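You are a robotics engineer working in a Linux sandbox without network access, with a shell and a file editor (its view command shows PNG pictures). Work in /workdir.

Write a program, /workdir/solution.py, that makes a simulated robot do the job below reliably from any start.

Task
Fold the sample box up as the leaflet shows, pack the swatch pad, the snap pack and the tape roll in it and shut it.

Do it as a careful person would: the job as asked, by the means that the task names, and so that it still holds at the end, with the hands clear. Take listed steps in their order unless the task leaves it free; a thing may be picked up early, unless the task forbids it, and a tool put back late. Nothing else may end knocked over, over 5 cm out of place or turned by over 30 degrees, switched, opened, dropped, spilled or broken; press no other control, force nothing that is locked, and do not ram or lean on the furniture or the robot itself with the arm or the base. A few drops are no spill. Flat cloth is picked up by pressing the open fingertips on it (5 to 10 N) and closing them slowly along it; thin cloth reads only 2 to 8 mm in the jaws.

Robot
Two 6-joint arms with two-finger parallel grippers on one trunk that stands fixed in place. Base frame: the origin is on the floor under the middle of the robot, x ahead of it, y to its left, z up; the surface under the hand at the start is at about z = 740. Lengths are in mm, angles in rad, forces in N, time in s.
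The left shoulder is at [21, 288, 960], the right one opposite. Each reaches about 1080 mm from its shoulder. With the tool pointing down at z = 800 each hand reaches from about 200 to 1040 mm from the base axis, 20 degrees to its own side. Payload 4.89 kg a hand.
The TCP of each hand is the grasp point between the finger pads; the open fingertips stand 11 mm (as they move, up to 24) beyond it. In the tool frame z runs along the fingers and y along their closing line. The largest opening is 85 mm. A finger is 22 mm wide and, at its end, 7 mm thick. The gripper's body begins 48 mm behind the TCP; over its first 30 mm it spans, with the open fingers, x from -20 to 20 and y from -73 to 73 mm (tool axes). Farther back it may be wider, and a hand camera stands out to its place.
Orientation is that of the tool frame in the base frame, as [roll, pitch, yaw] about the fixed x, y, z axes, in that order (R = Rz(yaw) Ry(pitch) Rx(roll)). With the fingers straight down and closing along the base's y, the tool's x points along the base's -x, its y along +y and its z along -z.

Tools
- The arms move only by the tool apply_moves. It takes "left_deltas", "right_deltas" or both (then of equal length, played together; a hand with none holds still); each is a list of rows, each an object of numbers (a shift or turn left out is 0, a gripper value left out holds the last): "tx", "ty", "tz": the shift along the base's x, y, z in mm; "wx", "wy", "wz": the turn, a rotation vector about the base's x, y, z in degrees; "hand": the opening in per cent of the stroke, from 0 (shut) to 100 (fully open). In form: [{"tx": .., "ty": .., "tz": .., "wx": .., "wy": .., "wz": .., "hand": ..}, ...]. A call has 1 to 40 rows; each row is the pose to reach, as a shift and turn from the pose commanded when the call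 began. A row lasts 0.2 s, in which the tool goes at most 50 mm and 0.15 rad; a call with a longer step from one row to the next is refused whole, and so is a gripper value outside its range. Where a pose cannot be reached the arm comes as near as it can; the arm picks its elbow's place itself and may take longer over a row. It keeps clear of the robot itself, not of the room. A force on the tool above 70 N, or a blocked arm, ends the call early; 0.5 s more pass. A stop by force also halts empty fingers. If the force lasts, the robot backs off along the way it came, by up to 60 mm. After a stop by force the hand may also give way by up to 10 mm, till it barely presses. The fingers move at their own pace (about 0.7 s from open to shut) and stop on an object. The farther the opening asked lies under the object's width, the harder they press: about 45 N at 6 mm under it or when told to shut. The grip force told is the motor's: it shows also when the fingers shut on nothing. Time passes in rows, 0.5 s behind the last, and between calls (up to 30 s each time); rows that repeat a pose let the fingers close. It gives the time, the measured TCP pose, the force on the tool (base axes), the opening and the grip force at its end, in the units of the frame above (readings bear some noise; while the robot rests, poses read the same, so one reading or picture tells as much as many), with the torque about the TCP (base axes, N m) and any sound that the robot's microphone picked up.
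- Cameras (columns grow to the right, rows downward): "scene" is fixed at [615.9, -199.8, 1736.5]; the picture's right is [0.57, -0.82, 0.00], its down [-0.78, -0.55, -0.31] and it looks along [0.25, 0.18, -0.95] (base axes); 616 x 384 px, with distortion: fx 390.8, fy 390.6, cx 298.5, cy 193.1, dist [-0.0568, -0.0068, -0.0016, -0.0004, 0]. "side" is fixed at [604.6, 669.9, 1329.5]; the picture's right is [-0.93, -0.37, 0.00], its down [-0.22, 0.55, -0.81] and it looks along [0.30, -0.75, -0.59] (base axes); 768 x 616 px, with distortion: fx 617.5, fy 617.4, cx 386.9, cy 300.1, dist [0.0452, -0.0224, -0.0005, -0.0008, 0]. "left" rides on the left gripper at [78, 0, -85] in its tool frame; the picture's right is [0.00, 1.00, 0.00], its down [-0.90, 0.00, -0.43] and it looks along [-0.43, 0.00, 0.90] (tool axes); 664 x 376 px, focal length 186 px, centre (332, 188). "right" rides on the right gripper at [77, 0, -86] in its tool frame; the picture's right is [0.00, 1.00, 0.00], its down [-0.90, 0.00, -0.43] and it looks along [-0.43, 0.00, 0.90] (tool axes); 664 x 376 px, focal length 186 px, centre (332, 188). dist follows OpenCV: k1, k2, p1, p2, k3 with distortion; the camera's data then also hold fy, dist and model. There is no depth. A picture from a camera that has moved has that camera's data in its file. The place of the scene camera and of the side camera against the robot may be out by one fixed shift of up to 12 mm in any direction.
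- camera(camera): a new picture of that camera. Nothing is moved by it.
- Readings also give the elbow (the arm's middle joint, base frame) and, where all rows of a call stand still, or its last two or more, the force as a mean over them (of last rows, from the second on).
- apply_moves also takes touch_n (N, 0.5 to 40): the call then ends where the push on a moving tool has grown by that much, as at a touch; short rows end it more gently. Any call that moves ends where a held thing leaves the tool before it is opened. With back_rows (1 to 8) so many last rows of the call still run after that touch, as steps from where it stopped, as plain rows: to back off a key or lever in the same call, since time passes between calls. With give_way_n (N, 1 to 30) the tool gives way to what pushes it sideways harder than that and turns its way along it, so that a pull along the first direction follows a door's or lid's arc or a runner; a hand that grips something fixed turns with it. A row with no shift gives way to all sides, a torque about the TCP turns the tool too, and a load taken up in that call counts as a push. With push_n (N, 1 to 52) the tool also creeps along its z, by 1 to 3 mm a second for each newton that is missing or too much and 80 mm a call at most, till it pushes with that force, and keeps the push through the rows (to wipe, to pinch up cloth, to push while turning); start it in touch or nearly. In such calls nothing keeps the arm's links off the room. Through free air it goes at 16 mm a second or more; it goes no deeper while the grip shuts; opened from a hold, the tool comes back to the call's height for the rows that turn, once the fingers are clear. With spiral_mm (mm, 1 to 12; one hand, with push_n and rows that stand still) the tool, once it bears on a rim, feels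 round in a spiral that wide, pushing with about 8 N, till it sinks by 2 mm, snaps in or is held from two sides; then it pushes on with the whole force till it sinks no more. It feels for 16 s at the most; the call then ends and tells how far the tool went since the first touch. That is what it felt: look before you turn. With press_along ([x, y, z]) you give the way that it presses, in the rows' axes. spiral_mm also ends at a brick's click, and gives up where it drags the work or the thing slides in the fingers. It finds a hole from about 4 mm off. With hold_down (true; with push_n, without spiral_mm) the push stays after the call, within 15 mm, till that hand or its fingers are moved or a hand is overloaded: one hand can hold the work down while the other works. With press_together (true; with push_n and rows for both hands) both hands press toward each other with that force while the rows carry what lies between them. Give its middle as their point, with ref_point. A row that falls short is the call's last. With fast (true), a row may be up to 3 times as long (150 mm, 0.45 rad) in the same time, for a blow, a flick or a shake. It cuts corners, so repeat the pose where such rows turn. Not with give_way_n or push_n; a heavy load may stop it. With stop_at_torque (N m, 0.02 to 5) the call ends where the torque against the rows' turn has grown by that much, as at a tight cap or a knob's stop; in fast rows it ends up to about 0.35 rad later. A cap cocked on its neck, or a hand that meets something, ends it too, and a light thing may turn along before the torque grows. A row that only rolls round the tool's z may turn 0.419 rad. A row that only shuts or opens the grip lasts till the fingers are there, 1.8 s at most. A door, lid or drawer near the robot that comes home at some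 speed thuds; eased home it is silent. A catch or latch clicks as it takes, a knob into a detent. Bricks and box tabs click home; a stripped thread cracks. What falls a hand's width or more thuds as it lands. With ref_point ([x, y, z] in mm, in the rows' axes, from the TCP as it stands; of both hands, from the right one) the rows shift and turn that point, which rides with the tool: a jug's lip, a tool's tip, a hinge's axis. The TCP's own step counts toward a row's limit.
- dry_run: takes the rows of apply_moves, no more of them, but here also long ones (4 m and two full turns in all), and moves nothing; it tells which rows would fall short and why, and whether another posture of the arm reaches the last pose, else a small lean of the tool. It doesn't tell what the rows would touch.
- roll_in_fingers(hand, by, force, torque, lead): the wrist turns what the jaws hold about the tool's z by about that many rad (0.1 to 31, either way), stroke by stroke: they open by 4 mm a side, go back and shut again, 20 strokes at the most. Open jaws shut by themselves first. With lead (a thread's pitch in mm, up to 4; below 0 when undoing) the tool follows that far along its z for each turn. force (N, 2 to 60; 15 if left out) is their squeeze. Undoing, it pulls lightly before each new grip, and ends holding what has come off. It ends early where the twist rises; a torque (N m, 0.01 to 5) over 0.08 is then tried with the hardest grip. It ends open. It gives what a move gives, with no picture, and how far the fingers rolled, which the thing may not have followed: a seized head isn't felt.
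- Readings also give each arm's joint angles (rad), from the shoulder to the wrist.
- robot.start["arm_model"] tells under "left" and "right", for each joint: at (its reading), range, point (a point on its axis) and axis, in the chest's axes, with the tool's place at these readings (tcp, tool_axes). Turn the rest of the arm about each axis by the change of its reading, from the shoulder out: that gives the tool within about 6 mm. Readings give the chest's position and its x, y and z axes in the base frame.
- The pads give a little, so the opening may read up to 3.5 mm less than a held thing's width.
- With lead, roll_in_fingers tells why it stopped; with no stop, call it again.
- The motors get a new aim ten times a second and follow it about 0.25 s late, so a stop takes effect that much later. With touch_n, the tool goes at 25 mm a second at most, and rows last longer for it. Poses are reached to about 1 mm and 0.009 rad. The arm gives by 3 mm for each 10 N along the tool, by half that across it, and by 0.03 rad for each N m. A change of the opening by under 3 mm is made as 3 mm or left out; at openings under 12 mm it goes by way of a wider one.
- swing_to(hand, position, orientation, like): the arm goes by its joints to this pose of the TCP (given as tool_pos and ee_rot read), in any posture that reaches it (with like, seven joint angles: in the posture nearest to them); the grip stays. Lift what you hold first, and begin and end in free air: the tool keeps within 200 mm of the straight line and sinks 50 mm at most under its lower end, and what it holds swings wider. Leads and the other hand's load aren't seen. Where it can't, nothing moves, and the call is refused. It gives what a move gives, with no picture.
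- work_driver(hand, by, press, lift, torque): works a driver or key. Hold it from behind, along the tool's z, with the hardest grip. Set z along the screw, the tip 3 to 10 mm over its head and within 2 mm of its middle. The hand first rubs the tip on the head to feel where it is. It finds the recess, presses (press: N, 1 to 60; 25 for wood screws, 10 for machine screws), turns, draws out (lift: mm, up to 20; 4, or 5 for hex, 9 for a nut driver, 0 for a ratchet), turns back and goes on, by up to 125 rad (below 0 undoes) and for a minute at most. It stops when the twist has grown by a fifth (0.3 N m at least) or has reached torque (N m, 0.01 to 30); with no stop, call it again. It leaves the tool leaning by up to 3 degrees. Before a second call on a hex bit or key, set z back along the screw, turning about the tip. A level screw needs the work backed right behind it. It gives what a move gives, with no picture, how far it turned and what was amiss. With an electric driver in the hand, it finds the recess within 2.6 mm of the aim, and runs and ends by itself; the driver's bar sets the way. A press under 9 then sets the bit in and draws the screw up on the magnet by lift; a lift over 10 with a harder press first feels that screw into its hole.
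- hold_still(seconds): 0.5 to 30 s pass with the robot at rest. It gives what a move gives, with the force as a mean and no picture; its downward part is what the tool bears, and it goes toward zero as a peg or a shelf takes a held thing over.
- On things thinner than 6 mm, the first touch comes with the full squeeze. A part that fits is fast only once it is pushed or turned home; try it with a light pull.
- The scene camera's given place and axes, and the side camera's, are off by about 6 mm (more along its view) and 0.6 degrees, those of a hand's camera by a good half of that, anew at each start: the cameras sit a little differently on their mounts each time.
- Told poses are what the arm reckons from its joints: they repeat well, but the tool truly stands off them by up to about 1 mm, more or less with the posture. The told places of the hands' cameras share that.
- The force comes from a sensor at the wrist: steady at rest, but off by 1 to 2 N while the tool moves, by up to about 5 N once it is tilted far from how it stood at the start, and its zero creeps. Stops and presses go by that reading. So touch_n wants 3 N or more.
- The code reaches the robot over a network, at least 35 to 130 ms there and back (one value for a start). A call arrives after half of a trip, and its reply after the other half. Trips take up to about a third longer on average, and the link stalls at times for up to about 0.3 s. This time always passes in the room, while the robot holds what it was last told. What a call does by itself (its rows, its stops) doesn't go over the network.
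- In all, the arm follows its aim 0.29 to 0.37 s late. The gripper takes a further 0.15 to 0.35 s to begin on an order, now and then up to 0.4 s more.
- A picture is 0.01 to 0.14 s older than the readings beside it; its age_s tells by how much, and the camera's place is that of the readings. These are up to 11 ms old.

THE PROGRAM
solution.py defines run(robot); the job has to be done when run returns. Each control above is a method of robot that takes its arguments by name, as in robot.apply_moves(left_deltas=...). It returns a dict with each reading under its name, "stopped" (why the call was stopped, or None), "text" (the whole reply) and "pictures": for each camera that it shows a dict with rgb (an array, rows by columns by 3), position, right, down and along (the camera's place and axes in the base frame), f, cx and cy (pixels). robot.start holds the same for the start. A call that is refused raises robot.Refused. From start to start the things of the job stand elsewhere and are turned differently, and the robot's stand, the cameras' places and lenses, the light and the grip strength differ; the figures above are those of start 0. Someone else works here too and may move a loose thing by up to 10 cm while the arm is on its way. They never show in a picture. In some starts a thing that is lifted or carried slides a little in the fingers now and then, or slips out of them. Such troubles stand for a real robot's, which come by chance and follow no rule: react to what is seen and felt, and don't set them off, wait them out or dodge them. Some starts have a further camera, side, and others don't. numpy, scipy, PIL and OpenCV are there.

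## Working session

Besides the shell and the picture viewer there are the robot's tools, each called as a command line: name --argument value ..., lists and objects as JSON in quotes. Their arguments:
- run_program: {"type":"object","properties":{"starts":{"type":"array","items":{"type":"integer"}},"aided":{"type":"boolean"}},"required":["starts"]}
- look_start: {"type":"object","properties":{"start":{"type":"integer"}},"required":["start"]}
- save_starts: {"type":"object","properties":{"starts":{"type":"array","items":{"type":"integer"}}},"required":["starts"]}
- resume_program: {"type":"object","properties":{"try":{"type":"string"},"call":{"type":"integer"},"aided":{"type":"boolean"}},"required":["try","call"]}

Start 0 reads:
time_s: 0.0
left_tool_pos: [542.9, 137.1, 977.0]
left_ee_rot: [-3.14, 0.0, 3.141]
left_wrist_force: [0.3, -0.2, -0.1]
left_torque: [0.03, 0.04, 0.0]
left_finger_gap: 85.2
left_grip_force: 0.2
left_joint angles: [0.288, 0.199, 0.0, 1.784, 1.984, 1.569, 0.288]
left_elbow: [139.2, 388.8, 1377.0]
right_tool_pos: [615.2, -379.7, 975.0]
right_ee_rot: [3.142, 0.0, 3.141]
right_wrist_force: [0.4, -0.4, 0.3]
right_torque: [0.06, 0.05, 0.01]
right_finger_gap: 85.2
right_grip_force: 0.1
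right_joint angles: [-0.171, 0.195, 0.0, 1.796, 1.991, 1.571, -0.171]
right_elbow: [142.0, -427.1, 1377.0]
chest position: [0.0, 0.0, 960.0]
chest axes: [[1.0, 0.0, 0.0], [0.0, 1.0, 0.0], [0.0, 0.0, 1.0]]
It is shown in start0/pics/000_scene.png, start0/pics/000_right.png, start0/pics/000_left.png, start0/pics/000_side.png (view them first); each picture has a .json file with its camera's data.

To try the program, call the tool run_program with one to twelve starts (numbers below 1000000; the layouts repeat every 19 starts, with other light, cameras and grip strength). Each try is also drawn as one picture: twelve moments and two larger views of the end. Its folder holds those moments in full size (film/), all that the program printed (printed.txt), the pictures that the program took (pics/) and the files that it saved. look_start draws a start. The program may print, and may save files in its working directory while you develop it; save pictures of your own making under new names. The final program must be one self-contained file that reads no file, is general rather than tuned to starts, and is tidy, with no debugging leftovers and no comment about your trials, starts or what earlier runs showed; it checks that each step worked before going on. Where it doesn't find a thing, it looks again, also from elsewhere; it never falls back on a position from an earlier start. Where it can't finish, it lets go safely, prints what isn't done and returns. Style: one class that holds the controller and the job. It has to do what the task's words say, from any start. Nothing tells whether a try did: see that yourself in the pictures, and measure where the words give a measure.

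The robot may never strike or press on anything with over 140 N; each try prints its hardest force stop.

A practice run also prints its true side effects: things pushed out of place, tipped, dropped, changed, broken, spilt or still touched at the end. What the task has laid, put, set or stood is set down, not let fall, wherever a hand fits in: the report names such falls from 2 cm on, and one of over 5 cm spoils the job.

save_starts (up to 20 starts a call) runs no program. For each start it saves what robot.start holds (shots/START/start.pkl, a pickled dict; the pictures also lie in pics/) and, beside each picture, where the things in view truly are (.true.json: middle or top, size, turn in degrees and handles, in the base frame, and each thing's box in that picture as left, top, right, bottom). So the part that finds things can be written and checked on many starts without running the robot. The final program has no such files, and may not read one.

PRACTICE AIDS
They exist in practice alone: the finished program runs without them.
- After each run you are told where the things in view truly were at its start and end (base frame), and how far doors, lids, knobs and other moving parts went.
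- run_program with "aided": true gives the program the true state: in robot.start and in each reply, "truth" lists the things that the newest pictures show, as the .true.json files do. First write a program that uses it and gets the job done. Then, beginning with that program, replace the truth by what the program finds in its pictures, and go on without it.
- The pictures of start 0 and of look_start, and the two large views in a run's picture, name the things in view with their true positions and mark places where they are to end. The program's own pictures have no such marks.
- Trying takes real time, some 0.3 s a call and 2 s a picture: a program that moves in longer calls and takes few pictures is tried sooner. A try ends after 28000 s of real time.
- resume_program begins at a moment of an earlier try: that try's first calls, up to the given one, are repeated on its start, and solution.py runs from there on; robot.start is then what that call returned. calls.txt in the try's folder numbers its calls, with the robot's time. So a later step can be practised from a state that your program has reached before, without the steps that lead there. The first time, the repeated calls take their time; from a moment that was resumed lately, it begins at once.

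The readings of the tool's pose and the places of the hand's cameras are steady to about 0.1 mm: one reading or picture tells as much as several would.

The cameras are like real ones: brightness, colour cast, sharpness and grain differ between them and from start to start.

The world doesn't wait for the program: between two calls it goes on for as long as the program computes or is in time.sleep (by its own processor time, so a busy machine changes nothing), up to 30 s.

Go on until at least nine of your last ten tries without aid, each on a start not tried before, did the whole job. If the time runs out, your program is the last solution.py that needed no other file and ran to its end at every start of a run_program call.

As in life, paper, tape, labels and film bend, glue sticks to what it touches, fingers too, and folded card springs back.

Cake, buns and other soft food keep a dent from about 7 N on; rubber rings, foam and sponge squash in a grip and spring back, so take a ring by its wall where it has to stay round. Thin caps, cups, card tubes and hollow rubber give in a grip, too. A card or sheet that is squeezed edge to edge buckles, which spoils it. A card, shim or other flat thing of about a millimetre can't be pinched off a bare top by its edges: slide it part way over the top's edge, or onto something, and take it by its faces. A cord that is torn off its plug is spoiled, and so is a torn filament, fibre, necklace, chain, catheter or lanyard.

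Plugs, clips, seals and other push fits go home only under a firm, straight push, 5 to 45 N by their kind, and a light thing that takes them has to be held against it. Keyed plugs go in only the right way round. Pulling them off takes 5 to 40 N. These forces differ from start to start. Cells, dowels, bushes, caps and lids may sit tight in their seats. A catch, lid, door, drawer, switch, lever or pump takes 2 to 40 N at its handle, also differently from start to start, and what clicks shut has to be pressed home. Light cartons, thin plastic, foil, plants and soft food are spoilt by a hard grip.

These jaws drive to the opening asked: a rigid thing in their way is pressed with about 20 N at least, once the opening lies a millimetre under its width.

```bash
cd /workdir; ls -laR . | head -50; cat start0/pics/*.json; nproc; free -g; python3 -V
```

```text
.:
total 16
drwxr-xr-x  4 agent agent 4096 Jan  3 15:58 .
drwxr-xr-x 22 root  root  4096 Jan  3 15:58 ..
drwxr-xr-x  2 agent agent 4096 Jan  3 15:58 pics
drwxr-xr-x  3 agent agent 4096 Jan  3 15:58 start0

./pics:
total 8
drwxr-xr-x 2 agent agent 4096 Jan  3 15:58 .
drwxr-xr-x 4 agent agent 4096 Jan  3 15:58 ..

./start0:
total 12
drwxr-xr-x 3 agent agent 4096 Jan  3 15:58 .
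drwxr-xr-x 4 agent agent 4096 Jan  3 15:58 ..
drwxr-xr-x 2 agent agent 4096 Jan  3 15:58 pics

./start0/pics:
total 1552
drwxr-xr-x 2 agent agent   4096 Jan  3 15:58 .
drwxr-xr-x 3 agent agent   4096 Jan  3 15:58 ..
-rw-r--r-- 1 agent agent    191 Jan  1  1970 000_left.json
-rw-r--r-- 1 agent agent 308843 Jan  1  1970 000_left.png
-rw-r--r-- 1 agent agent    194 Jan  1  1970 000_right.json
-rw-r--r-- 1 agent agent 351432 Jan  1  1970 000_right.png
-rw-r--r-- 1 agent agent    276 Jan  1  1970 000_scene.json
-rw-r--r-- 1 agent agent 343251 Jan  1  1970 000_scene.png
-rw-r--r-- 1 agent agent    276 Jan  1  1970 000_side.json
-rw-r--r-- 1 agent agent 553294 Jan  1  1970 000_side.png
{"position": [463.7, 137.1, 1061.0], "right": [-0.0012, 1.0, -0.0005], "down": [0.902, 0.0013, 0.4316], "along": [0.4316, 0.0001, -0.902], "f": 186.2, "cx": 332.0, "cy": 188.0, "age_s": 0.09}{"position": [537.1, -379.2, 1061.4], "right": [-0.0007, 1.0, 0.0014], "down": [0.9017, 0.0001, 0.4322], "along": [0.4322, 0.0015, -0.9017], "f": 186.2, "cx": 332.0, "cy": 188.0, "age_s": 0.096}{"position": [615.9, -199.8, 1736.5], "right": [0.5734, -0.8193, 0.0], "down": [-0.7793, -0.5454, -0.3087], "along": [0.2529, 0.177, -0.9511], "f": 390.8, "cx": 298.5, "cy": 193.1, "fy": 390.6, "dist": [-0.0568, -0.0068, -0.0016, -0.0004, 0], "model": "radial", "age_s": 0.11}{"position": [604.6, 669.9, 1329.5], "right": [-0.9303, -0.3668, 0.0], "down": [-0.2171, 0.5506, -0.806], "along": [0.2957, -0.7498, -0.5919], "f": 617.5, "cx": 386.9, "cy": 300.1, "fy": 617.4, "dist": [0.0452, -0.0224, -0.0005, -0.0008, 0], "model": "radial", "age_s": 0.113}2
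               total        used        free      shared  buff/cache   available
Mem:               3           0           3           0           0           3
Swap:              0           0           0
Python 3.13.15
```

View /workdir/start0/pics/000_scene.png

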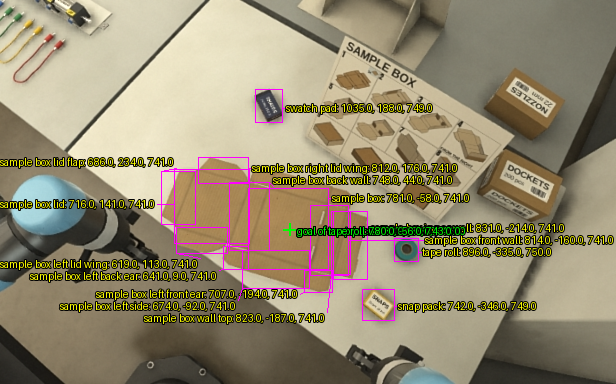

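View /workdir/start0/pics/000_side.png

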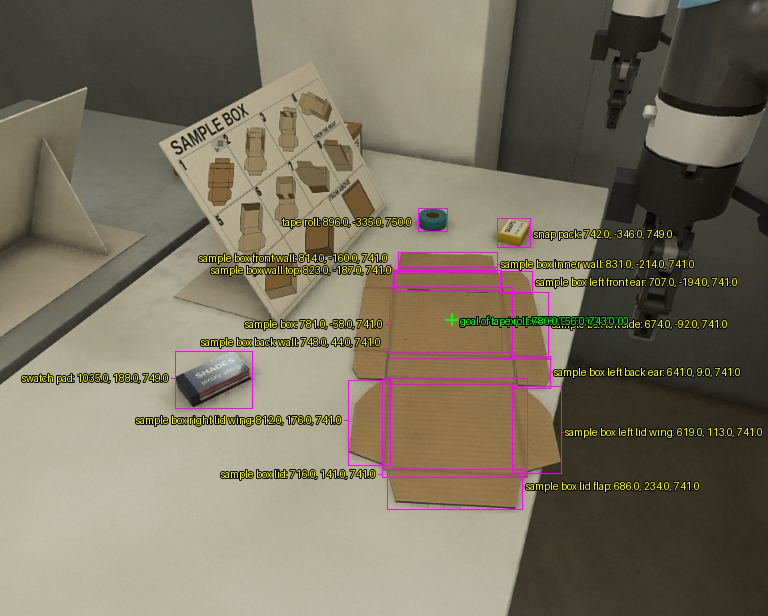

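View /workdir/start0/pics/000_left.png

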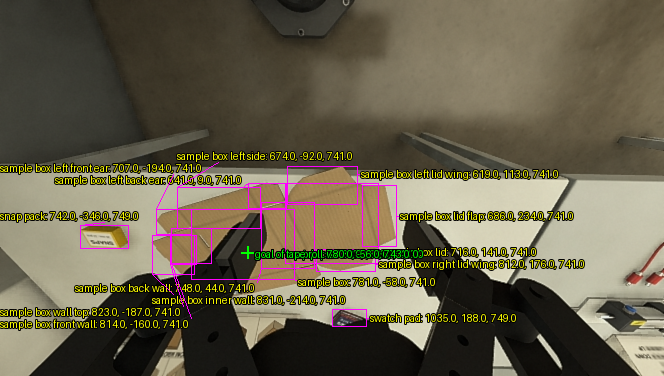

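View /workdir/start0/pics/000_right.png

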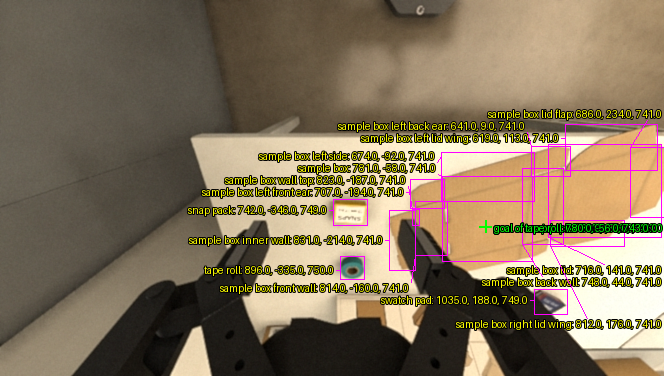

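save_starts --starts '[0,1,2,3,4,5,6,7,8,9,10,11,12,13,14,15,16,17,18]'

```text
shots/0: start.pkl, pics/000_scene.true.json, pics/000_right.true.json, pics/000_left.true.json, pics/000_side.true.json
shots/1: start.pkl, pics/000_scene.true.json, pics/000_right.true.json, pics/000_left.true.json, pics/000_side.true.json
shots/2: start.pkl, pics/000_scene.true.json, pics/000_right.true.json, pics/000_left.true.json, pics/000_side.true.json
shots/3: start.pkl, pics/000_scene.true.json, pics/000_right.true.json, pics/000_left.true.json, pics/000_side.true.json
shots/4: start.pkl, pics/000_scene.true.json, pics/000_right.true.json, pics/000_left.true.json, pics/000_side.true.json
shots/5: start.pkl, pics/000_scene.true.json, pics/000_right.true.json, pics/000_left.true.json, pics/000_side.true.json
shots/6: start.pkl, pics/000_scene.true.json, pics/000_right.true.json, pics/000_left.true.json, pics/000_side.true.json
shots/7: start.pkl, pics/000_scene.true.json, pics/000_right.true.json, pics/000_left.true.json, pics/000_side.true.json
shots/8: start.pkl, pics/000_scene.true.json, pics/000_right.true.json, pics/000_left.true.json, pics/000_side.true.json
shots/9: start.pkl, pics/000_scene.true.json, pics/000_right.true.json, pics/000_left.true.json, pics/000_side.true.json
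shots/10: start.pkl, pics/000_scene.true.json, pics/000_right.true.json, pics/000_left.true.json, pics/000_side.true.json
shots/11: start.pkl, pics/000_scene.true.json, pics/000_right.true.json, pics/000_left.true.json, pics/000_side.true.json
shots/12: start.pkl, pics/000_scene.true.json, pics/000_right.true.json, pics/000_left.true.json, pics/000_side.true.json
shots/13: start.pkl, pics/000_scene.true.json, pics/000_right.true.json, pics/000_left.true.json, pics/000_side.true.json
shots/14: start.pkl, pics/000_scene.true.json, pics/000_right.true.json, pics/000_left.true.json, pics/000_side.true.json
shots/15: start.pkl, pics/000_scene.true.json, pics/000_right.true.json, pics/000_left.true.json, pics/000_side.true.json
shots/16: start.pkl, pics/000_scene.true.json, pics/000_right.true.json, pics/000_left.true.json, pics/000_side.true.json
shots/17: start.pkl, pics/000_scene.true.json, pics/000_right.true.json, pics/000_left.true.json, pics/000_side.true.json
shots/18: start.pkl, pics/000_scene.true.json, pics/000_right.true.json, pics/000_left.true.json, pics/000_side.true.json
```

```bash
cd /workdir; ls -R shots/0 shots/1; cat shots/0/pics/000_scene.true.json; python3 -c "
import pickle
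s=pickle.load(open('shots/0/start.pkl','rb'))
for k,v in s.items():
    if k=='pictures':
        for c,p in v.items(): print(c,{a:(b if a!='rgb' else b.shape) for a,b in p.items()})
    else: print(k,v)
"; pip list 2>/dev/null
```

```text
shots/0:
pics
start.pkl

shots/0/pics:
000_left.json
000_left.png
000_left.true.json
000_right.json
000_right.png
000_right.true.json
000_scene.json
000_scene.png
000_scene.true.json
000_side.json
000_side.png
000_side.true.json

shots/1:
pics
start.pkl

shots/1/pics:
000_left.json
000_left.png
000_left.true.json
000_right.json
000_right.png
000_right.true.json
000_scene.json
000_scene.png
000_scene.true.json
000_side.json
000_side.png
000_side.true.json
{"time_s": 0.0, "things": [{"name": "sample box", "centre": [781.0, -58.0, 741.0], "size": [173.0, 163.0, 3.0], "yaw": 18.0, "tilt": 0, "foot_top_z": [740.0, 743.0], "box": [248, 188, 328, 269]}, {"name": "swatch pad", "centre": [1035.0, 188.0, 749.0], "size": [84.0, 48.0, 19.0], "yaw": -120.0, "tilt": 0, "foot_top_z": [740.0, 759.0], "box": [255, 89, 282, 122]}, {"name": "sample box inside", "top": [780.0, -56.0, 743.0], "size": [146.0, 126.0], "yaw": 18.0}, {"name": "snap pack", "centre": [742.0, -346.0, 749.0], "size": [62.0, 44.0, 19.0], "yaw": -94.0, "tilt": 0, "foot_top_z": [740.0, 759.0], "box": [362, 289, 394, 320]}, {"name": "tape roll", "centre": [896.0, -335.0, 750.0], "size": [54.0, 51.0, 20.0], "yaw": -147.0, "tilt": 0, "foot_top_z": [740.0, 760.0], "box": [394, 238, 418, 261]}, {"name": "sample box left lid wing", "centre": [619.0, 113.0, 741.0], "handles": [[600.0, 120.0, 741.0]], "moves": "turns", "axis": [-0.31, 0.95, 0.0], "pivot": [638.0, 116.0, 741.0], "now": 0.0, "shut_open": [90.0, 0.0], "box": [176, 227, 227, 253]}, {"name": "sample box left back ear", "centre":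 [641.0, 9.0, 741.0], "handles": [[644.0, 33.0, 741.0]], "moves": "turns", "axis": [0.95, 0.31, 0.0], "pivot": [649.0, -18.0, 741.0], "now": 0.0, "shut_open": [90.0, 0.0], "box": [223, 246, 248, 269]}, {"name": "sample box lid flap", "centre": [686.0, 234.0, 741.0], "handles": [[682.0, 247.0, 741.0]], "moves": "turns", "axis": [0.95, 0.31, 0.0], "pivot": [693.0, 214.0, 741.0], "now": 0.0, "shut_open": [90.0, 0.0], "box": [161, 171, 195, 224]}, {"name": "sample box lid", "centre": [716.0, 141.0, 741.0], "moves": "turns", "axis": [0.95, 0.31, 0.0], "pivot": [740.0, 68.0, 741.0], "now": 0.0, "shut_open": [90.0, 0.0], "box": [174, 169, 249, 243]}, {"name": "sample box left front ear", "centre": [707.0, -194.0, 741.0], "handles": [[724.0, -213.0, 741.0]], "moves": "turns", "axis": [-0.95, -0.31, 0.0], "pivot": [697.0, -167.0, 741.0], "now": -0.0, "shut_open": [90.0, 0.0], "box": [304, 270, 332, 292]}, {"name": "sample box back wall", "centre": [748.0, 44.0, 741.0], "moves": "turns", "axis": [0.95, 0.31, 0.0], "pivot": [756.0, 20.0, 741.0], "now": -0.0, "shut_open": [90.0, 0.0], "box": [229, 182, 269, 250]}, {"name": "sample box left side", "centre": [674.0, -92.0, 741.0], "moves": "turns", "axis": [-0.31, 0.95, 0.0], "pivot": [698.0, -84.0, 741.0], "now": 0.0, "shut_open": [90.0, 0.0], "box": [242, 250, 309, 288]}, {"name": "sample box inner wall", "centre": [831.0, -214.0, 741.0], "handles": [[837.0, -231.0, 741.0]], "moves": "turns", "axis": [-0.95, -0.31, 0.0], "pivot": [824.0, -190.0, 741.0], "now": -0.0, "shut_open": [90.0, 0.0], "box": [333, 211, 367, 279]}, {"name": "sample box right lid wing", "centre": [812.0, 176.0, 741.0], "handles": [[823.0, 192.0, 741.0]], "moves": "turns", "axis": [0.31, -0.95, 0.0], "pivot": [794.0, 167.0, 741.0], "now": 0.0, "shut_open": [90.0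, 0.0], "box": [198, 157, 248, 183]}, {"name": "sample box wall top", "centre": [823.0, -187.0, 741.0], "moves": "turns", "axis": [-0.95, -0.31, 0.0], "pivot": [821.0, -184.0, 741.0], "now": -0.0, "shut_open": [90.0, 0.0], "box": [331, 211, 350, 274]}, {"name": "sample box front wall", "centre": [814.0, -160.0, 741.0], "moves": "turns", "axis": [-0.95, -0.31, 0.0], "pivot": [806.0, -135.0, 741.0], "now": -0.0, "shut_open": [90.0, 0.0], "box": [310, 205, 348, 275]}]}stopped None
text time_s: 0.0
left_tool_pos: [542.9, 137.1, 977.0]
left_ee_rot: [-3.14, 0.0, 3.141]
left_wrist_force: [0.3, -0.2, -0.1]
left_torque: [0.03, 0.04, 0.0]
left_finger_gap: 85.2
left_grip_force: 0.2
left_joint angles: [0.288, 0.199, 0.0, 1.784, 1.984, 1.569, 0.288]
left_elbow: [139.2, 388.8, 1377.0]
right_tool_pos: [615.2, -379.7, 975.0]
right_ee_rot: [3.142, 0.0, 3.141]
right_wrist_force: [0.4, -0.4, 0.3]
right_torque: [0.06, 0.05, 0.01]
right_finger_gap: 85.2
right_grip_force: 0.1
right_joint angles: [-0.171, 0.195, 0.0, 1.796, 1.991, 1.571, -0.171]
right_elbow: [142.0, -427.1, 1377.0]
chest position: [0.0, 0.0, 960.0]
chest axes: [[1.0, 0.0, 0.0], [0.0, 1.0, 0.0], [0.0, 0.0, 1.0]]
time_s 0.0
left_tool_pos [542.9, 137.1, 977.0]
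left_ee_rot [-3.14, 0.0, 3.141]
left_wrist_force [0.3, -0.2, -0.1]
left_torque [0.03, 0.04, 0.0]
left_finger_gap 85.2
left_grip_force 0.2
left_joint angles [0.288, 0.199, 0.0, 1.784, 1.984, 1.569, 0.288]
left_elbow [139.2, 388.8, 1377.0]
right_tool_pos [615.2, -379.7, 975.0]
right_ee_rot [3.142, 0.0, 3.141]
right_wrist_force [0.4, -0.4, 0.3]
right_torque [0.06, 0.05, 0.01]
right_finger_gap 85.2
right_grip_force 0.1
right_joint angles [-0.171, 0.195, 0.0, 1.796, 1.991, 1.571, -0.171]
right_elbow [142.0, -427.1, 1377.0]
chest position [0.0, 0.0, 960.0]
chest axes [[1.0, 0.0, 0.0], [0.0, 1.0, 0.0], [0.0, 0.0, 1.0]]
scene {'position': array([ 615.9, -199.8, 1736.5]), 'right': array([ 0.5734, -0.8193,  0.    ]), 'down': array([-0.7793, -0.5454, -0.3087]), 'along': array([ 0.2529,  0.177 , -0.9511]), 'f': 390.8, 'cx': 298.5, 'cy': 193.1, 'fy': 390.6, 'dist': array([-0.0568, -0.0068, -0.0016, -0.0004,  0.    ]), 'model': 'radial', 'age_s': 0.11, 'rgb': (384, 616, 3)}
right {'position': array([ 537.1, -379.2, 1061.4]), 'right': array([-7.0e-04,  1.0e+00,  1.4e-03]), 'down': array([9.017e-01, 1.000e-04, 4.322e-01]), 'along': array([ 0.4322,  0.0015, -0.9017]), 'f': 186.2, 'cx': 332.0, 'cy': 188.0, 'age_s': 0.096, 'rgb': (376, 664, 3)}
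left {'position': array([ 463.7,  137.1, 1061. ]), 'right': array([-1.2e-03,  1.0e+00, -5.0e-04]), 'down': array([0.902 , 0.0013, 0.4316]), 'along': array([ 4.316e-01,  1.000e-04, -9.020e-01]), 'f': 186.2, 'cx': 332.0, 'cy': 188.0, 'age_s': 0.09, 'rgb': (376, 664, 3)}
side {'position': array([ 604.6,  669.9, 1329.5]), 'right': array([-0.9303, -0.3668,  0.    ]), 'down': array([-0.2171,  0.5506, -0.806 ]), 'along': array([ 0.2957, -0.7498, -0.5919]), 'f': 617.5, 'cx': 386.9, 'cy': 300.1, 'fy': 617.4, 'dist': array([ 0.0452, -0.0224, -0.0005, -0.0008,  0.    ]), 'model': 'radial', 'age_s': 0.113, 'rgb': (616, 768, 3)}
arm_model {'left': {'at': [0.28746, 0.19949, 0.00017, 1.7846, 1.98426, 1.56957, 0.28815], 'range': [[-2.96706, 2.96706], [-1.65806, 1.95477], [0.0, 0.0], [0.03491, 2.86234], [-1.15192, 4.76475], [-2.96706, 2.96706], [-3.05433, 3.05433]], 'point': [[60.0, 420.0, 0.0], [20.9, 287.7, 0.0], [20.9, 287.7, 0.0], [138.8, 389.4, 416.6], [483.1, 287.6, 259.1], [447.1, 165.8, 259.1], [542.9, 137.3, 159.2]], 'axis': [[0.0, 0.0, -1.0], [0.2835, 0.959, 0.0], [0.0, 0.0, 0.0], [0.2835, 0.959, 0.0], [-0.2835, -0.959, 0.0], [0.959, -0.2835, 0.0002], [0.0001, 0.0013, 1.0]], 'slides': [False, False, False, False, False, False, False], 'tcp': [542.9, 137.1, 17.1], 'tool_axes': [[-1.0, -0.0007, 0.0001], [-0.0007, 1.0, -0.0013], [-0.0001, -0.0013, -1.0]]}, 'right': {'at': [-0.17087, 0.1946, 0.0, 1.79629, 1.99142, 1.57027, -0.17104], 'range': [[-2.96706, 2.96706], [-1.65806, 1.95477], [0.0, 0.0], [0.03491, 2.86234], [-1.15192, 4.76475], [-2.96706, 2.96706], [-3.05433, 3.05433]], 'point': [[60.0, -420.0, 0.0], [83.5, -284.0, 0.0], [83.5, -284.0, 0.0], [142.2, -427.1, 417.0], [494.9, -487.9, 257.1], [516.5, -362.8, 257.1], [615.1, -379.8, 157.1]], 'axis': [[0.0, 0.0, 1.0], [0.17, 0.9854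, 0.0], [0.0, 0.0, 0.0], [0.17, 0.9854, 0.0], [-0.17, -0.9854, 0.0], [-0.9854, 0.17, -0.0005], [0.0006, 0.0004, -1.0]], 'slides': [False, False, False, False, False, False, False], 'tcp': [615.2, -379.7, 15.1], 'tool_axes': [[-1.0, -0.0002, -0.0006], [-0.0002, 1.0, 0.0004], [0.0006, 0.0004, -1.0]]}}
```

```bash
cd /workdir; python3 -c "
import pickle,json,glob,numpy as np
for i in range(19):
    s=pickle.load(open(f'shots/{i}/start.pkl','rb'))
    T={}
    for f in glob.glob(f'shots/{i}/pics/*.true.json'):
        for t in json.load(open(f))['things']: T[t['name']]=t
    print('==',i,[ (k,s[k]['rgb'].shape[:2],round(s[k]['f'])) for k in ('scene','side','left','right') if k in s], s['scene']['position'], s['left_tool_pos'], s['right_tool_pos'], s['chest position'])
    for n,t in T.items():
        if 'size' in t: print('   ',n,t.get('centre',t.get('top')),t['size'],t['yaw'])
    b=T['sample box']; a=np.radians(b['yaw']); R=np.array([[np.cos(a),np.sin(a)],[-np.sin(a),np.cos(a)]])
    print('    lid at', R@(np.array(T['sample box lid']['centre'][:2])-b['centre'][:2]), T['sample box lid']['centre'])
"; python3 -m pip list 2>/dev/null; python3 -c "import cv2,scipy,numpy; print(cv2.__version__,scipy.__version__,numpy.__version__)"
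```

```text
4.12.0 1.16.1 2.3.5Traceback (most recent call last):
  File "<string>", line 8, in <module>
    print('==',i,[ (k,s[k]['rgb'].shape[:2],round(s[k]['f'])) for k in ('scene','side','left','right') if k in s], s['scene']['position'], s['left_tool_pos'], s['right_tool_pos'], s['chest position'])
                                                                                                                   ~^^^^^^^^^
KeyError: 'scene'
```

```bash
cd /workdir; mkdir -p v; python3 -c "
from PIL import Image
ims=[Image.open(f'shots/{i}/pics/000_scene.png') for i in range(19)]
print([i.size for i in ims])
for k in range(0,19,6):
    W=Image.new('RGB',(1848,900))
    for j,im in enumerate(ims[k:k+6]):
        im=im.resize((616,int(616*im.size[1]/im.size[0])))
        W.paste(im,((j%3)*616,(j//3)*450))
    W.save(f'v/scene{k}.png')
im=Image.open('shots/0/pics/000_side.png').crop((140,50,420,330)).resize((1120,1120),Image.LANCZOS); im.save('v/leaf.png')
"
```

```text
[(616, 384), (616, 384), (616, 384), (616, 384), (616, 384), (616, 384), (616, 384), (616, 384), (616, 384), (616, 384), (616, 384), (616, 384), (616, 384), (616, 384), (616, 384), (616, 384), (616, 384), (616, 384), (616, 384)]
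```

```bash
cd /workdir; python3 -c "
import pickle,json,glob,numpy as np
for i in range(19):
    s=pickle.load(open(f'shots/{i}/start.pkl','rb'))
    T={}
    for f in glob.glob(f'shots/{i}/pics/*.true.json'):
        for t in json.load(open(f))['things']: T[t['name']]=t
    P=s['pictures']
    print('==',i,[ (k,P[k]['rgb'].shape[:2],round(P[k]['f'])) for k in ('scene','side','left','right') if k in P], P['scene']['position'], s['left_tool_pos'], s['right_tool_pos'], s['chest position'])
    for n,t in T.items():
        if 'size' in t: print('   ',n,t.get('centre',t.get('top')),t['size'],t['yaw'])
    b=T['sample box']; a=np.radians(b['yaw']); R=np.array([[np.cos(a),np.sin(a)],[-np.sin(a),np.cos(a)]])
    print('    lid at', R@(np.array(T['sample box lid']['centre'][:2])-b['centre'][:2]), T['sample box lid']['centre'])
"
```

```text
== 0 [('scene', (384, 616), 391), ('side', (616, 768), 618), ('left', (376, 664), 186), ('right', (376, 664), 186)] [ 615.9 -199.8 1736.5] [542.9, 137.1, 977.0] [615.2, -379.7, 975.0] [0.0, 0.0, 960.0]
    sample box [781.0, -58.0, 741.0] [173.0, 163.0, 3.0] 18.0
    swatch pad [1035.0, 188.0, 749.0] [84.0, 48.0, 19.0] -120.0
    sample box inside [780.0, -56.0, 743.0] [146.0, 126.0] 18.0
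    snap pack [742.0, -346.0, 749.0] [62.0, 44.0, 19.0] -94.0
    tape roll [896.0, -335.0, 750.0] [54.0, 51.0, 20.0] -147.0
    lid at [ -0.32429168 209.34635138] [716.0, 141.0, 741.0]
== 1 [('scene', (384, 616), 386), ('side', (616, 768), 585), ('left', (376, 664), 186), ('right', (376, 664), 186)] [ 712.5 -137.6 1809. ] [618.1, 168.1, 1024.6] [675.0, -398.5, 1060.9] [-0.0, -0.1, 960.1]
    sample box [782.0, -64.0, 741.0] [173.0, 163.0, 3.0] 14.0
    swatch pad [881.0, 343.0, 749.0] [84.0, 48.0, 19.0] 95.0
    sample box inside [781.0, -62.0, 743.0] [146.0, 126.0] 14.0
    snap pack [677.0, -364.0, 749.0] [62.0, 44.0, 19.0] -51.0
    tape roll [927.0, -413.0, 750.0] [54.0, 51.0, 20.0] -93.0
    lid at [ -1.34523296 209.54997101] [730.0, 139.0, 741.0]
== 2 [('scene', (384, 616), 434), ('side', (616, 768), 728), ('left', (376, 664), 186), ('right', (376, 664), 186)] [ 596.7   -6.6 1787.1] [531.7, 175.6, 981.8] [582.8, -372.5, 1019.7] [-0.1, -0.1, 960.3]
    sample box [736.0, -119.0, 741.0] [173.0, 163.0, 3.0] 5.0
    swatch pad [898.0, 325.0, 749.0] [84.0, 48.0, 19.0] -35.0
    sample box inside [736.0, -117.0, 743.0] [146.0, 126.0] 5.0
    snap pack [958.0, -214.0, 749.0] [62.0, 44.0, 19.0] 11.0
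    tape roll [991.0, -292.0, 750.0] [54.0, 51.0, 20.0] 12.0
    lid at [  1.28024037 209.68633953] [719.0, 90.0, 741.0]
== 3 [('scene', (384, 616), 405), ('side', (616, 768), 589), ('left', (376, 664), 186), ('right', (376, 664), 186)] [ 644.  -224.6 1792.9] [543.5, 134.8, 1025.4] [579.2, -370.2, 995.7] [-0.0, -0.1, 959.9]
    sample box [764.0, -177.0, 741.0] [173.0, 163.0, 3.0] -20.0
    swatch pad [808.0, 290.0, 749.0] [84.0, 48.0, 19.0] -75.0
    sample box inside [765.0, -176.0, 743.0] [146.0, 126.0] -20.0
    snap pack [819.0, -486.0, 749.0] [62.0, 44.0, 19.0] 138.0
    tape roll [1030.0, -275.0, 750.0] [54.0, 51.0, 20.0] 110.0
    lid at [  0.6219206  208.80520399] [836.0, 19.0, 741.0]
== 4 [('scene', (384, 616), 502), ('side', (616, 768), 805), ('left', (376, 664), 186), ('right', (376, 664), 186)] [ 431.6 -207.9 1827.5] [551.8, 97.1, 1037.6] [479.2, -356.2, 1023.6] [0.2, 0.1, 959.9]
    sample box [761.0, -212.0, 741.0] [173.0, 163.0, 3.0] 1.0
    swatch pad [812.0, 264.0, 749.0] [84.0, 48.0, 19.0] -47.0
    sample box inside [761.0, -210.0, 743.0] [146.0, 126.0] 1.0
    snap pack [665.0, -531.0, 749.0] [62.0, 44.0, 19.0] 14.0
    tape roll [929.0, -457.0, 750.0] [54.0, 51.0, 20.0] 35.0
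    lid at [  1.66530996 210.0029208 ] [759.0, -2.0, 741.0]
== 5 [('scene', (384, 616), 397), ('side', (616, 768), 838), ('left', (376, 664), 186), ('right', (376, 664), 186)] [ 517.8 -178.9 1763.7] [663.0, 189.3, 1044.7] [600.7, -410.8, 972.0] [-0.1, -0.3, 960.0]
    sample box [711.0, -153.0, 741.0] [173.0, 163.0, 3.0] 1.0
    swatch pad [892.0, 331.0, 749.0] [84.0, 48.0, 19.0] 13.0
    sample box inside [710.0, -151.0, 743.0] [146.0, 126.0] 1.0
    snap pack [946.0, -335.0, 749.0] [62.0, 44.0, 19.0] -39.0
    tape roll [912.0, -209.0, 750.0] [54.0, 51.0, 20.0] 45.0
    lid at [ -0.33438543 210.03782561] [707.0, 57.0, 741.0]
== 6 [('scene', (384, 616), 419), ('side', (616, 768), 733), ('left', (376, 664), 186), ('right', (376, 664), 186)] [ 440.1  158.9 1848.9] [524.4, 197.8, 988.1] [584.6, -215.0, 1065.1] [-0.0, 0.0, 960.1]
    sample box [768.0, 1.0, 741.0] [173.0, 163.0, 3.0] 15.0
    swatch pad [723.0, 400.0, 749.0] [84.0, 48.0, 19.0] -155.0
    sample box inside [768.0, 3.0, 743.0] [146.0, 126.0] 15.0
    snap pack [628.0, -248.0, 749.0] [62.0, 44.0, 19.0] -104.0
    tape roll [970.0, -359.0, 750.0] [54.0, 51.0, 20.0] -141.0
    lid at [  1.34619736 209.80035213] [715.0, 204.0, 741.0]
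== 7 [('scene', (384, 616), 372), ('side', (616, 768), 672), ('left', (376, 664), 186), ('right', (376, 664), 186)] [ 483.4 -352.5 1761.1] [560.9, 24.5, 1031.8] [417.7, -471.6, 1028.2] [-0.1, 0.0, 959.9]
    sample box [724.0, -302.0, 741.0] [173.0, 163.0, 3.0] -10.0
    swatch pad [989.0, 81.0, 749.0] [84.0, 48.0, 19.0] 164.0
    sample box inside [724.0, -300.0, 743.0] [146.0, 126.0] -10.0
    snap pack [579.0, -532.0, 749.0] [62.0, 44.0, 19.0] 160.0
    tape roll [749.0, -585.0, 750.0] [54.0, 51.0, 20.0] -145.0
    lid at [ -1.47690142 209.93289109] [759.0, -95.0, 741.0]
== 8 [('scene', (384, 616), 502), ('side', (616, 768), 578), ('left', (376, 664), 186), ('right', (376, 664), 186)] [ 297.3 -326.5 2048.7] [584.3, 100.3, 1045.0] [455.4, -384.7, 1039.7] [0.0, 0.1, 960.0]
    sample box [813.0, -160.0, 741.0] [173.0, 163.0, 3.0] 43.0
    swatch pad [897.0, 142.0, 749.0] [84.0, 48.0, 19.0] 29.0
    sample box inside [812.0, -159.0, 743.0] [146.0, 126.0] 43.0
    snap pack [875.0, -561.0, 749.0] [62.0, 44.0, 19.0] -17.0
    tape roll [877.0, -400.0, 750.0] [54.0, 51.0, 20.0] 39.0
    lid at [ -1.6511823 209.3735265] [669.0, -8.0, 741.0]
== 9 [('scene', (384, 616), 420), ('side', (616, 768), 689), ('left', (376, 664), 186), ('right', (376, 664), 186)] [ 569.    57.2 1798.1] [645.0, 184.5, 1000.5] [633.2, -390.9, 1082.6] [-0.0, 0.1, 960.1]
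    sample box [814.0, -17.0, 741.0] [173.0, 163.0, 3.0] 155.0
    swatch pad [862.0, 277.0, 749.0] [84.0, 48.0, 19.0] -110.0
    sample box inside [813.0, -18.0, 743.0] [146.0, 126.0] 155.0
    snap pack [707.0, -554.0, 749.0] [62.0, 44.0, 19.0] -120.0
    tape roll [768.0, -432.0, 750.0] [54.0, 51.0, 20.0] -3.0
    lid at [ -1.44869226 208.96626831] [727.0, -207.0, 741.0]
== 10 [('scene', (384, 616), 433), ('side', (616, 768), 560), ('left', (376, 664), 186), ('right', (376, 664), 186)] [ 501.8 -151.8 1801.1] [617.1, 118.5, 976.2] [621.6, -363.6, 984.0] [-0.1, 0.0, 960.2]
    sample box [738.0, -76.0, 741.0] [173.0, 163.0, 3.0] 15.0
    swatch pad [922.0, 408.0, 749.0] [84.0, 48.0, 19.0] -11.0
    sample box inside [738.0, -75.0, 743.0] [146.0, 126.0] 15.0
    snap pack [670.0, -388.0, 749.0] [62.0, 44.0, 19.0] -81.0
    tape roll [818.0, -406.0, 750.0] [54.0, 51.0, 20.0] -149.0
    lid at [1.21452491e-01 2.09093245e+02] [684.0, 126.0, 741.0]
== 11 [('scene', (384, 616), 458), ('side', (616, 768), 724), ('left', (376, 664), 186), ('right', (376, 664), 186)] [ 472.4 -222.7 1688.9] [655.2, 168.7, 972.7] [588.1, -310.2, 1076.8] [-0.0, 0.0, 959.9]
    sample box [738.0, -85.0, 741.0] [173.0, 163.0, 3.0] 29.0
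    swatch pad [812.0, 284.0, 749.0] [84.0, 48.0, 19.0] 72.0
    sample box inside [737.0, -84.0, 743.0] [146.0, 126.0] 29.0
    snap pack [859.0, -314.0, 749.0] [62.0, 44.0, 19.0] 109.0
    tape roll [1003.0, -226.0, 750.0] [54.0, 51.0, 20.0] -132.0
    leaflet [1019.0, 133.0, 873.0] [420.0, 193.0, 265.0] -79.0
    lid at [ -0.49104962 209.50598767] [636.0, 98.0, 741.0]
== 12 [('scene', (384, 616), 383), ('side', (616, 768), 581), ('left', (376, 664), 186), ('right', (376, 664), 186)] [ 493.7 -362.5 1758.9] [590.9, 117.7, 1003.2] [532.4, -381.8, 988.6] [-0.1, -0.0, 960.1]
    sample box [716.0, 27.0, 741.0] [173.0, 163.0, 3.0] -152.0
    swatch pad [936.0, 82.0, 749.0] [84.0, 48.0, 19.0] -85.0
    sample box inside [716.0, 25.0, 743.0] [146.0, 126.0] -152.0
    snap pack [594.0, -458.0, 749.0] [62.0, 44.0, 19.0] -66.0
    tape roll [792.0, -394.0, 750.0] [54.0, 51.0, 20.0] -17.0Traceback (most recent call last):
  File "<string>", line 13, in <module>
    print('    lid at', R@(np.array(T['sample box lid']['centre'][:2])-b['centre'][:2]), T['sample box lid']['centre'])
                                    ~^^^^^^^^^^^^^^^^^^
KeyError: 'sample box lid'
```

View /workdir/v/scene0.png

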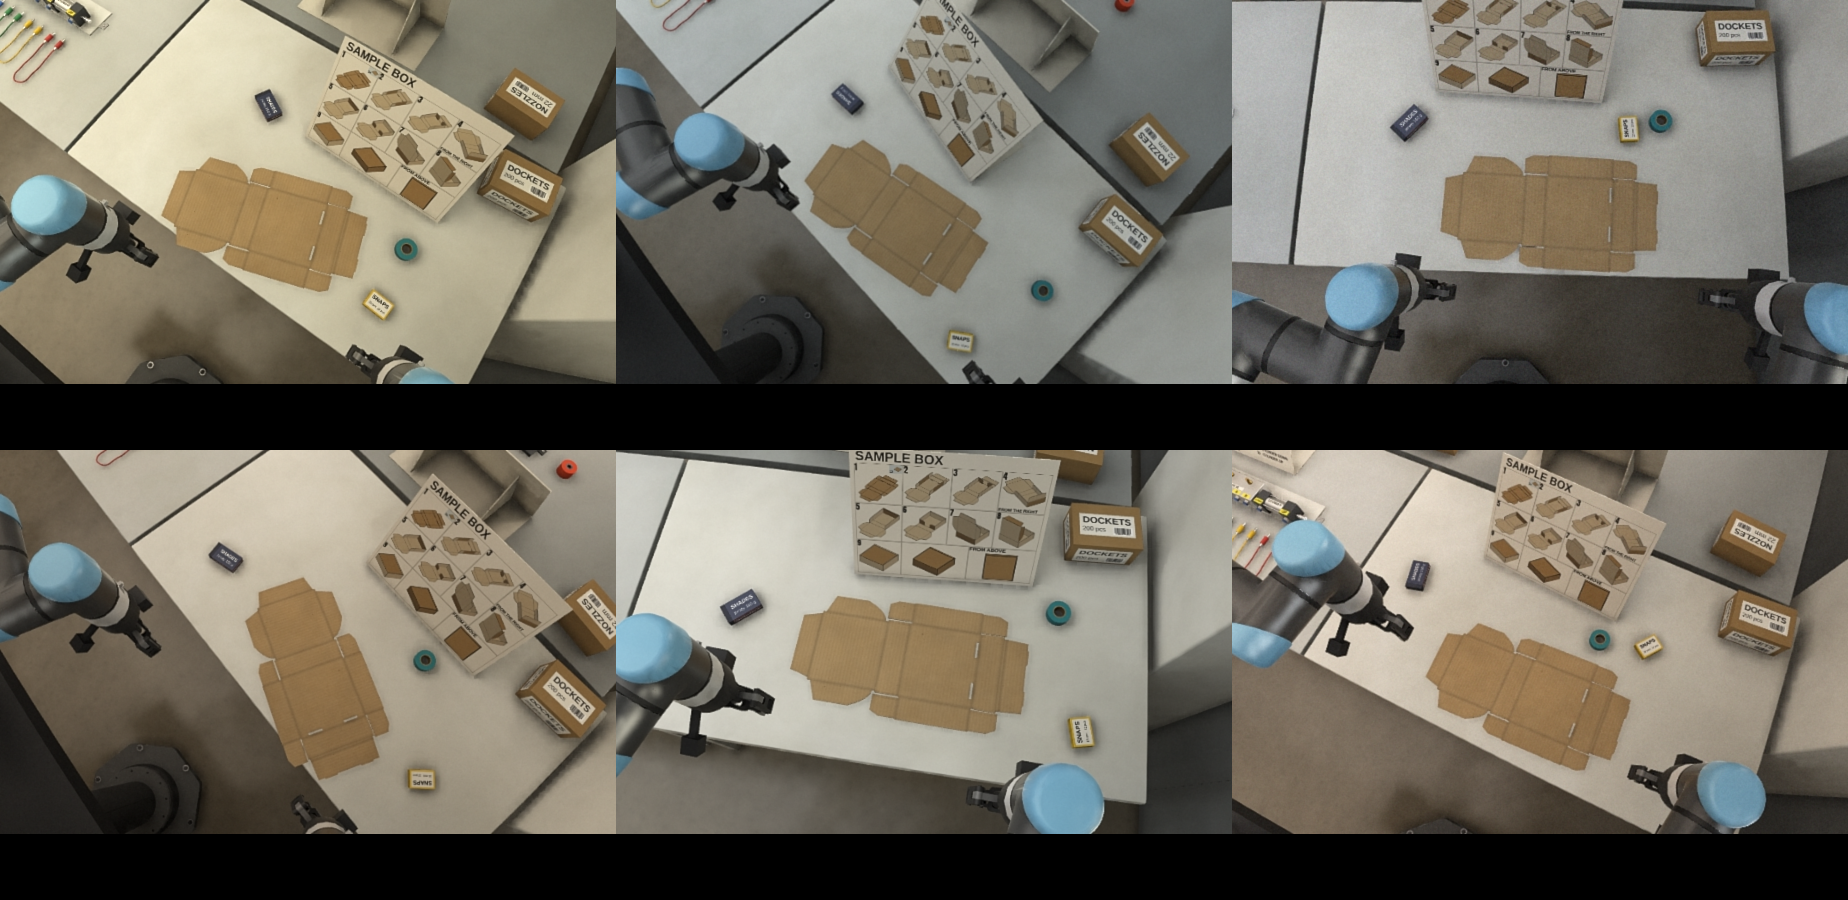

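View /workdir/v/leaf.png

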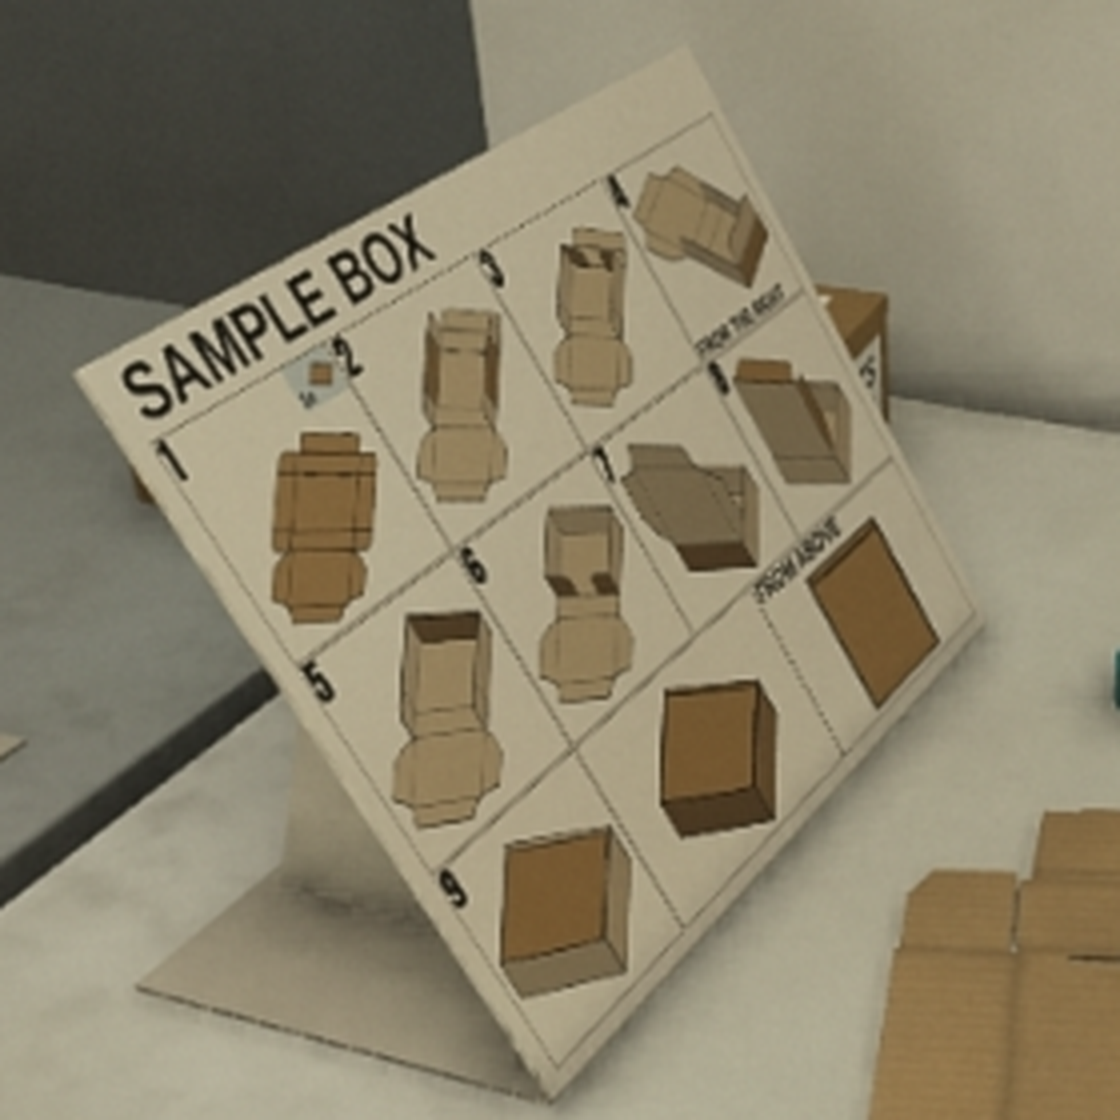

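```bash
cd /workdir; python3 -c "
import pickle,json,glob,numpy as np
for i in range(12,19):
    s=pickle.load(open(f'shots/{i}/start.pkl','rb'))
    T={}
    for f in glob.glob(f'shots/{i}/pics/*.true.json'):
        for t in json.load(open(f))['things']: T[t['name']]=t
    P=s['pictures']
    print('==',i,[ (k,P[k]['rgb'].shape[:2],round(P[k]['f'])) for k in ('scene','side','left','right') if k in P], P['scene']['position'], s['left_tool_pos'], s['right_tool_pos'], s['chest position'])
    for n,t in T.items():
        if 'size' in t: print('   ',n,t.get('centre',t.get('top')),t['size'],t['yaw'])
print()
from collections import defaultdict
D=defaultdict(list)
for i in range(19):
    T={}
    for f in glob.glob(f'shots/{i}/pics/*.true.json'):
        for t in json.load(open(f))['things']: T[t['name']]=t
    b=T['sample box']; 
    a=np.radians(b['yaw']); R=np.array([[np.cos(a),np.sin(a)],[-np.sin(a),np.cos(a)]])
    for n,t in T.items():
        if 'pivot' in t:
            D[n].append(np.r_[R@(np.array(t['centre'][:2])-b['centre'][:2]),R@(np.array(t['pivot'][:2])-b['centre'][:2]),R@np.array(t['axis'][:2]),R@(np.array(t.get('handles',[[0,0]])[0][:2])-b['centre'][:2]) if 'handles' in t else [0,0], t['shut_open']])
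np.set_printoptions(precision=1,suppress=True,linewidth=200)
for n in D: print(n.ljust(32),len(D[n]),np.mean(D[n],0))
"
```

```text
== 12 [('scene', (384, 616), 383), ('side', (616, 768), 581), ('left', (376, 664), 186), ('right', (376, 664), 186)] [ 493.7 -362.5 1758.9] [590.9, 117.7, 1003.2] [532.4, -381.8, 988.6] [-0.1, -0.0, 960.1]
    sample box [716.0, 27.0, 741.0] [173.0, 163.0, 3.0] -152.0
    swatch pad [936.0, 82.0, 749.0] [84.0, 48.0, 19.0] -85.0
    sample box inside [716.0, 25.0, 743.0] [146.0, 126.0] -152.0
    snap pack [594.0, -458.0, 749.0] [62.0, 44.0, 19.0] -66.0
    tape roll [792.0, -394.0, 750.0] [54.0, 51.0, 20.0] -17.0
== 13 [('scene', (384, 616), 480), ('side', (616, 768), 599), ('left', (376, 664), 186), ('right', (376, 664), 186)] [ 460.7  -52.4 1798.4] [641.4, 275.5, 1065.1] [564.6, -200.3, 992.4] [0.0, -0.1, 960.0]
    sample box [754.0, 22.0, 741.0] [173.0, 163.0, 3.0] 12.0
    swatch pad [685.0, 431.0, 749.0] [84.0, 48.0, 19.0] -133.0
    sample box inside [753.0, 23.0, 743.0] [146.0, 126.0] 12.0
    snap pack [670.0, -221.0, 749.0] [62.0, 44.0, 19.0] 141.0
    tape roll [747.0, -333.0, 750.0] [54.0, 51.0, 20.0] -158.0
== 14 [('scene', (384, 616), 502), ('side', (616, 768), 835), ('left', (376, 664), 186), ('right', (376, 664), 186)] [ 585.2  -11.2 1770. ] [629.6, 218.0, 1071.7] [501.6, -250.1, 1048.4] [-0.2, -0.2, 960.0]
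    sample box [826.0, -42.0, 741.0] [173.0, 163.0, 3.0] 20.0
    swatch pad [859.0, 363.0, 749.0] [84.0, 48.0, 19.0] 142.0
    sample box inside [826.0, -40.0, 743.0] [146.0, 126.0] 20.0
    snap pack [976.0, -257.0, 749.0] [62.0, 44.0, 19.0] 11.0
    tape roll [744.0, -305.0, 750.0] [54.0, 51.0, 20.0] 43.0
== 15 [('scene', (384, 616), 463), ('side', (616, 768), 556), ('left', (376, 664), 186), ('right', (376, 664), 186)] [ 520.1   83.7 1751.3] [522.9, 201.9, 986.9] [609.0, -288.4, 1069.0] [0.1, -0.1, 959.9]
    sample box [760.0, -44.0, 741.0] [173.0, 163.0, 3.0] 3.0
    swatch pad [839.0, 406.0, 749.0] [84.0, 48.0, 19.0] -16.0
    sample box inside [760.0, -42.0, 743.0] [146.0, 126.0] 3.0
    snap pack [686.0, -302.0, 749.0] [62.0, 44.0, 19.0] 158.0
    tape roll [827.0, -286.0, 750.0] [54.0, 51.0, 20.0] 40.0
== 16 [('scene', (384, 616), 436), ('side', (616, 768), 574), ('left', (376, 664), 186), ('right', (376, 664), 186)] [ 624.8   21.4 1766.3] [668.1, 286.8, 1079.9] [707.5, -297.3, 973.2] [0.1, -0.1, 960.2]
    sample box [748.0, -36.0, 741.0] [173.0, 163.0, 3.0] -1.0
    swatch pad [681.0, 345.0, 749.0] [84.0, 48.0, 19.0] -145.0
    sample box inside [748.0, -35.0, 743.0] [146.0, 126.0] -1.0
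    snap pack [937.0, -242.0, 749.0] [62.0, 44.0, 19.0] 22.0
    tape roll [957.0, -111.0, 750.0] [54.0, 51.0, 20.0] 77.0
== 17 [('scene', (384, 616), 466), ('side', (616, 768), 838), ('left', (376, 664), 186), ('right', (376, 664), 186)] [ 622.4  -18.6 1780.5] [608.3, 124.4, 1056.0] [623.6, -313.6, 1055.0] [0.0, 0.1, 959.9]
    sample box [800.0, -86.0, 741.0] [173.0, 163.0, 3.0] 42.0
    swatch pad [861.0, 303.0, 749.0] [84.0, 48.0, 19.0] 164.0
    sample box inside [799.0, -85.0, 743.0] [146.0, 126.0] 42.0
    snap pack [975.0, -317.0, 749.0] [62.0, 44.0, 19.0] -129.0
    tape roll [938.0, -415.0, 750.0] [54.0, 51.0, 20.0] -12.0
== 18 [('scene', (384, 616), 461), ('side', (616, 768), 666), ('left', (376, 664), 186), ('right', (376, 664), 186)] [ 510.7  182.  1753.3] [624.6, 260.2, 1005.4] [580.0, -248.9, 1042.4] [0.0, -0.1, 959.9]
    sample box [738.0, -57.0, 741.0] [173.0, 163.0, 3.0] 1.0
    swatch pad [846.0, 361.0, 749.0] [84.0, 48.0, 19.0] 60.0
    sample box inside [738.0, -56.0, 743.0] [146.0, 126.0] 1.0
    snap pack [933.0, -284.0, 749.0] [62.0, 44.0, 19.0] -60.0
    tape roll [806.0, -370.0, 750.0] [54.0, 51.0, 20.0] 26.0

sample box left lid wing         18 [-101.8  212.4  -82.1  209.3    0.     1.  -117.1  224.4   90.     0. ]
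sample box left back ear         16 [-111.9  106.8 -112.7   78.2    1.    -0.  -101.8  128.7   90.     0. ]
sample box lid flap              18 [ -0.3 306.7  -0.2 285.7   1.   -0.   -0.3 320.6  90.    0. ]
sample box lid                   18 [ -0.1 209.4  -0.1 132.6   1.   -0.    0.    0.   90.    0. ]
sample box left front ear        17 [-112.1 -107.3 -112.8  -78.    -1.     0.  -101.9 -130.    90.     0. ]
sample box back wall             17 [  0.1 107.3  -0.   81.6   1.   -0.    0.    0.   90.    0. ]
sample box left side             18 [-112.2    0.1  -86.4    0.1    0.     1.     0.     0.    90.     0. ]
sample box inner wall            15 [  -0.1 -164.6   -0.  -139.3   -1.     0.    -0.  -181.6   90.     0. ]
sample box right lid wing        18 [101.8 212.6  82.  209.4  -0.   -1.  117.  224.4  90.    0. ]
sample box wall top              16 [  -0.1 -136.    -0.1 -132.6   -1.     0.     0.     0.    90.     0. ]
sample box front wall            14 [  -0.1 -107.4   -0.1  -81.4   -1.     0.     0.     0.    90.     0. ]
sample box right back ear        8 [111.8 106.9 112.6  78.6   1.    0.  107.5 128.9  90.    0. ]
sample box right front ear       5 [ 112.4 -107.5  113.   -78.1   -1.     0.   107.8 -129.9   90.     0. ]
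sample box right side            5 [112.4  -0.2  86.7  -0.   -0.   -1.    0.    0.   90.    0. ]
```

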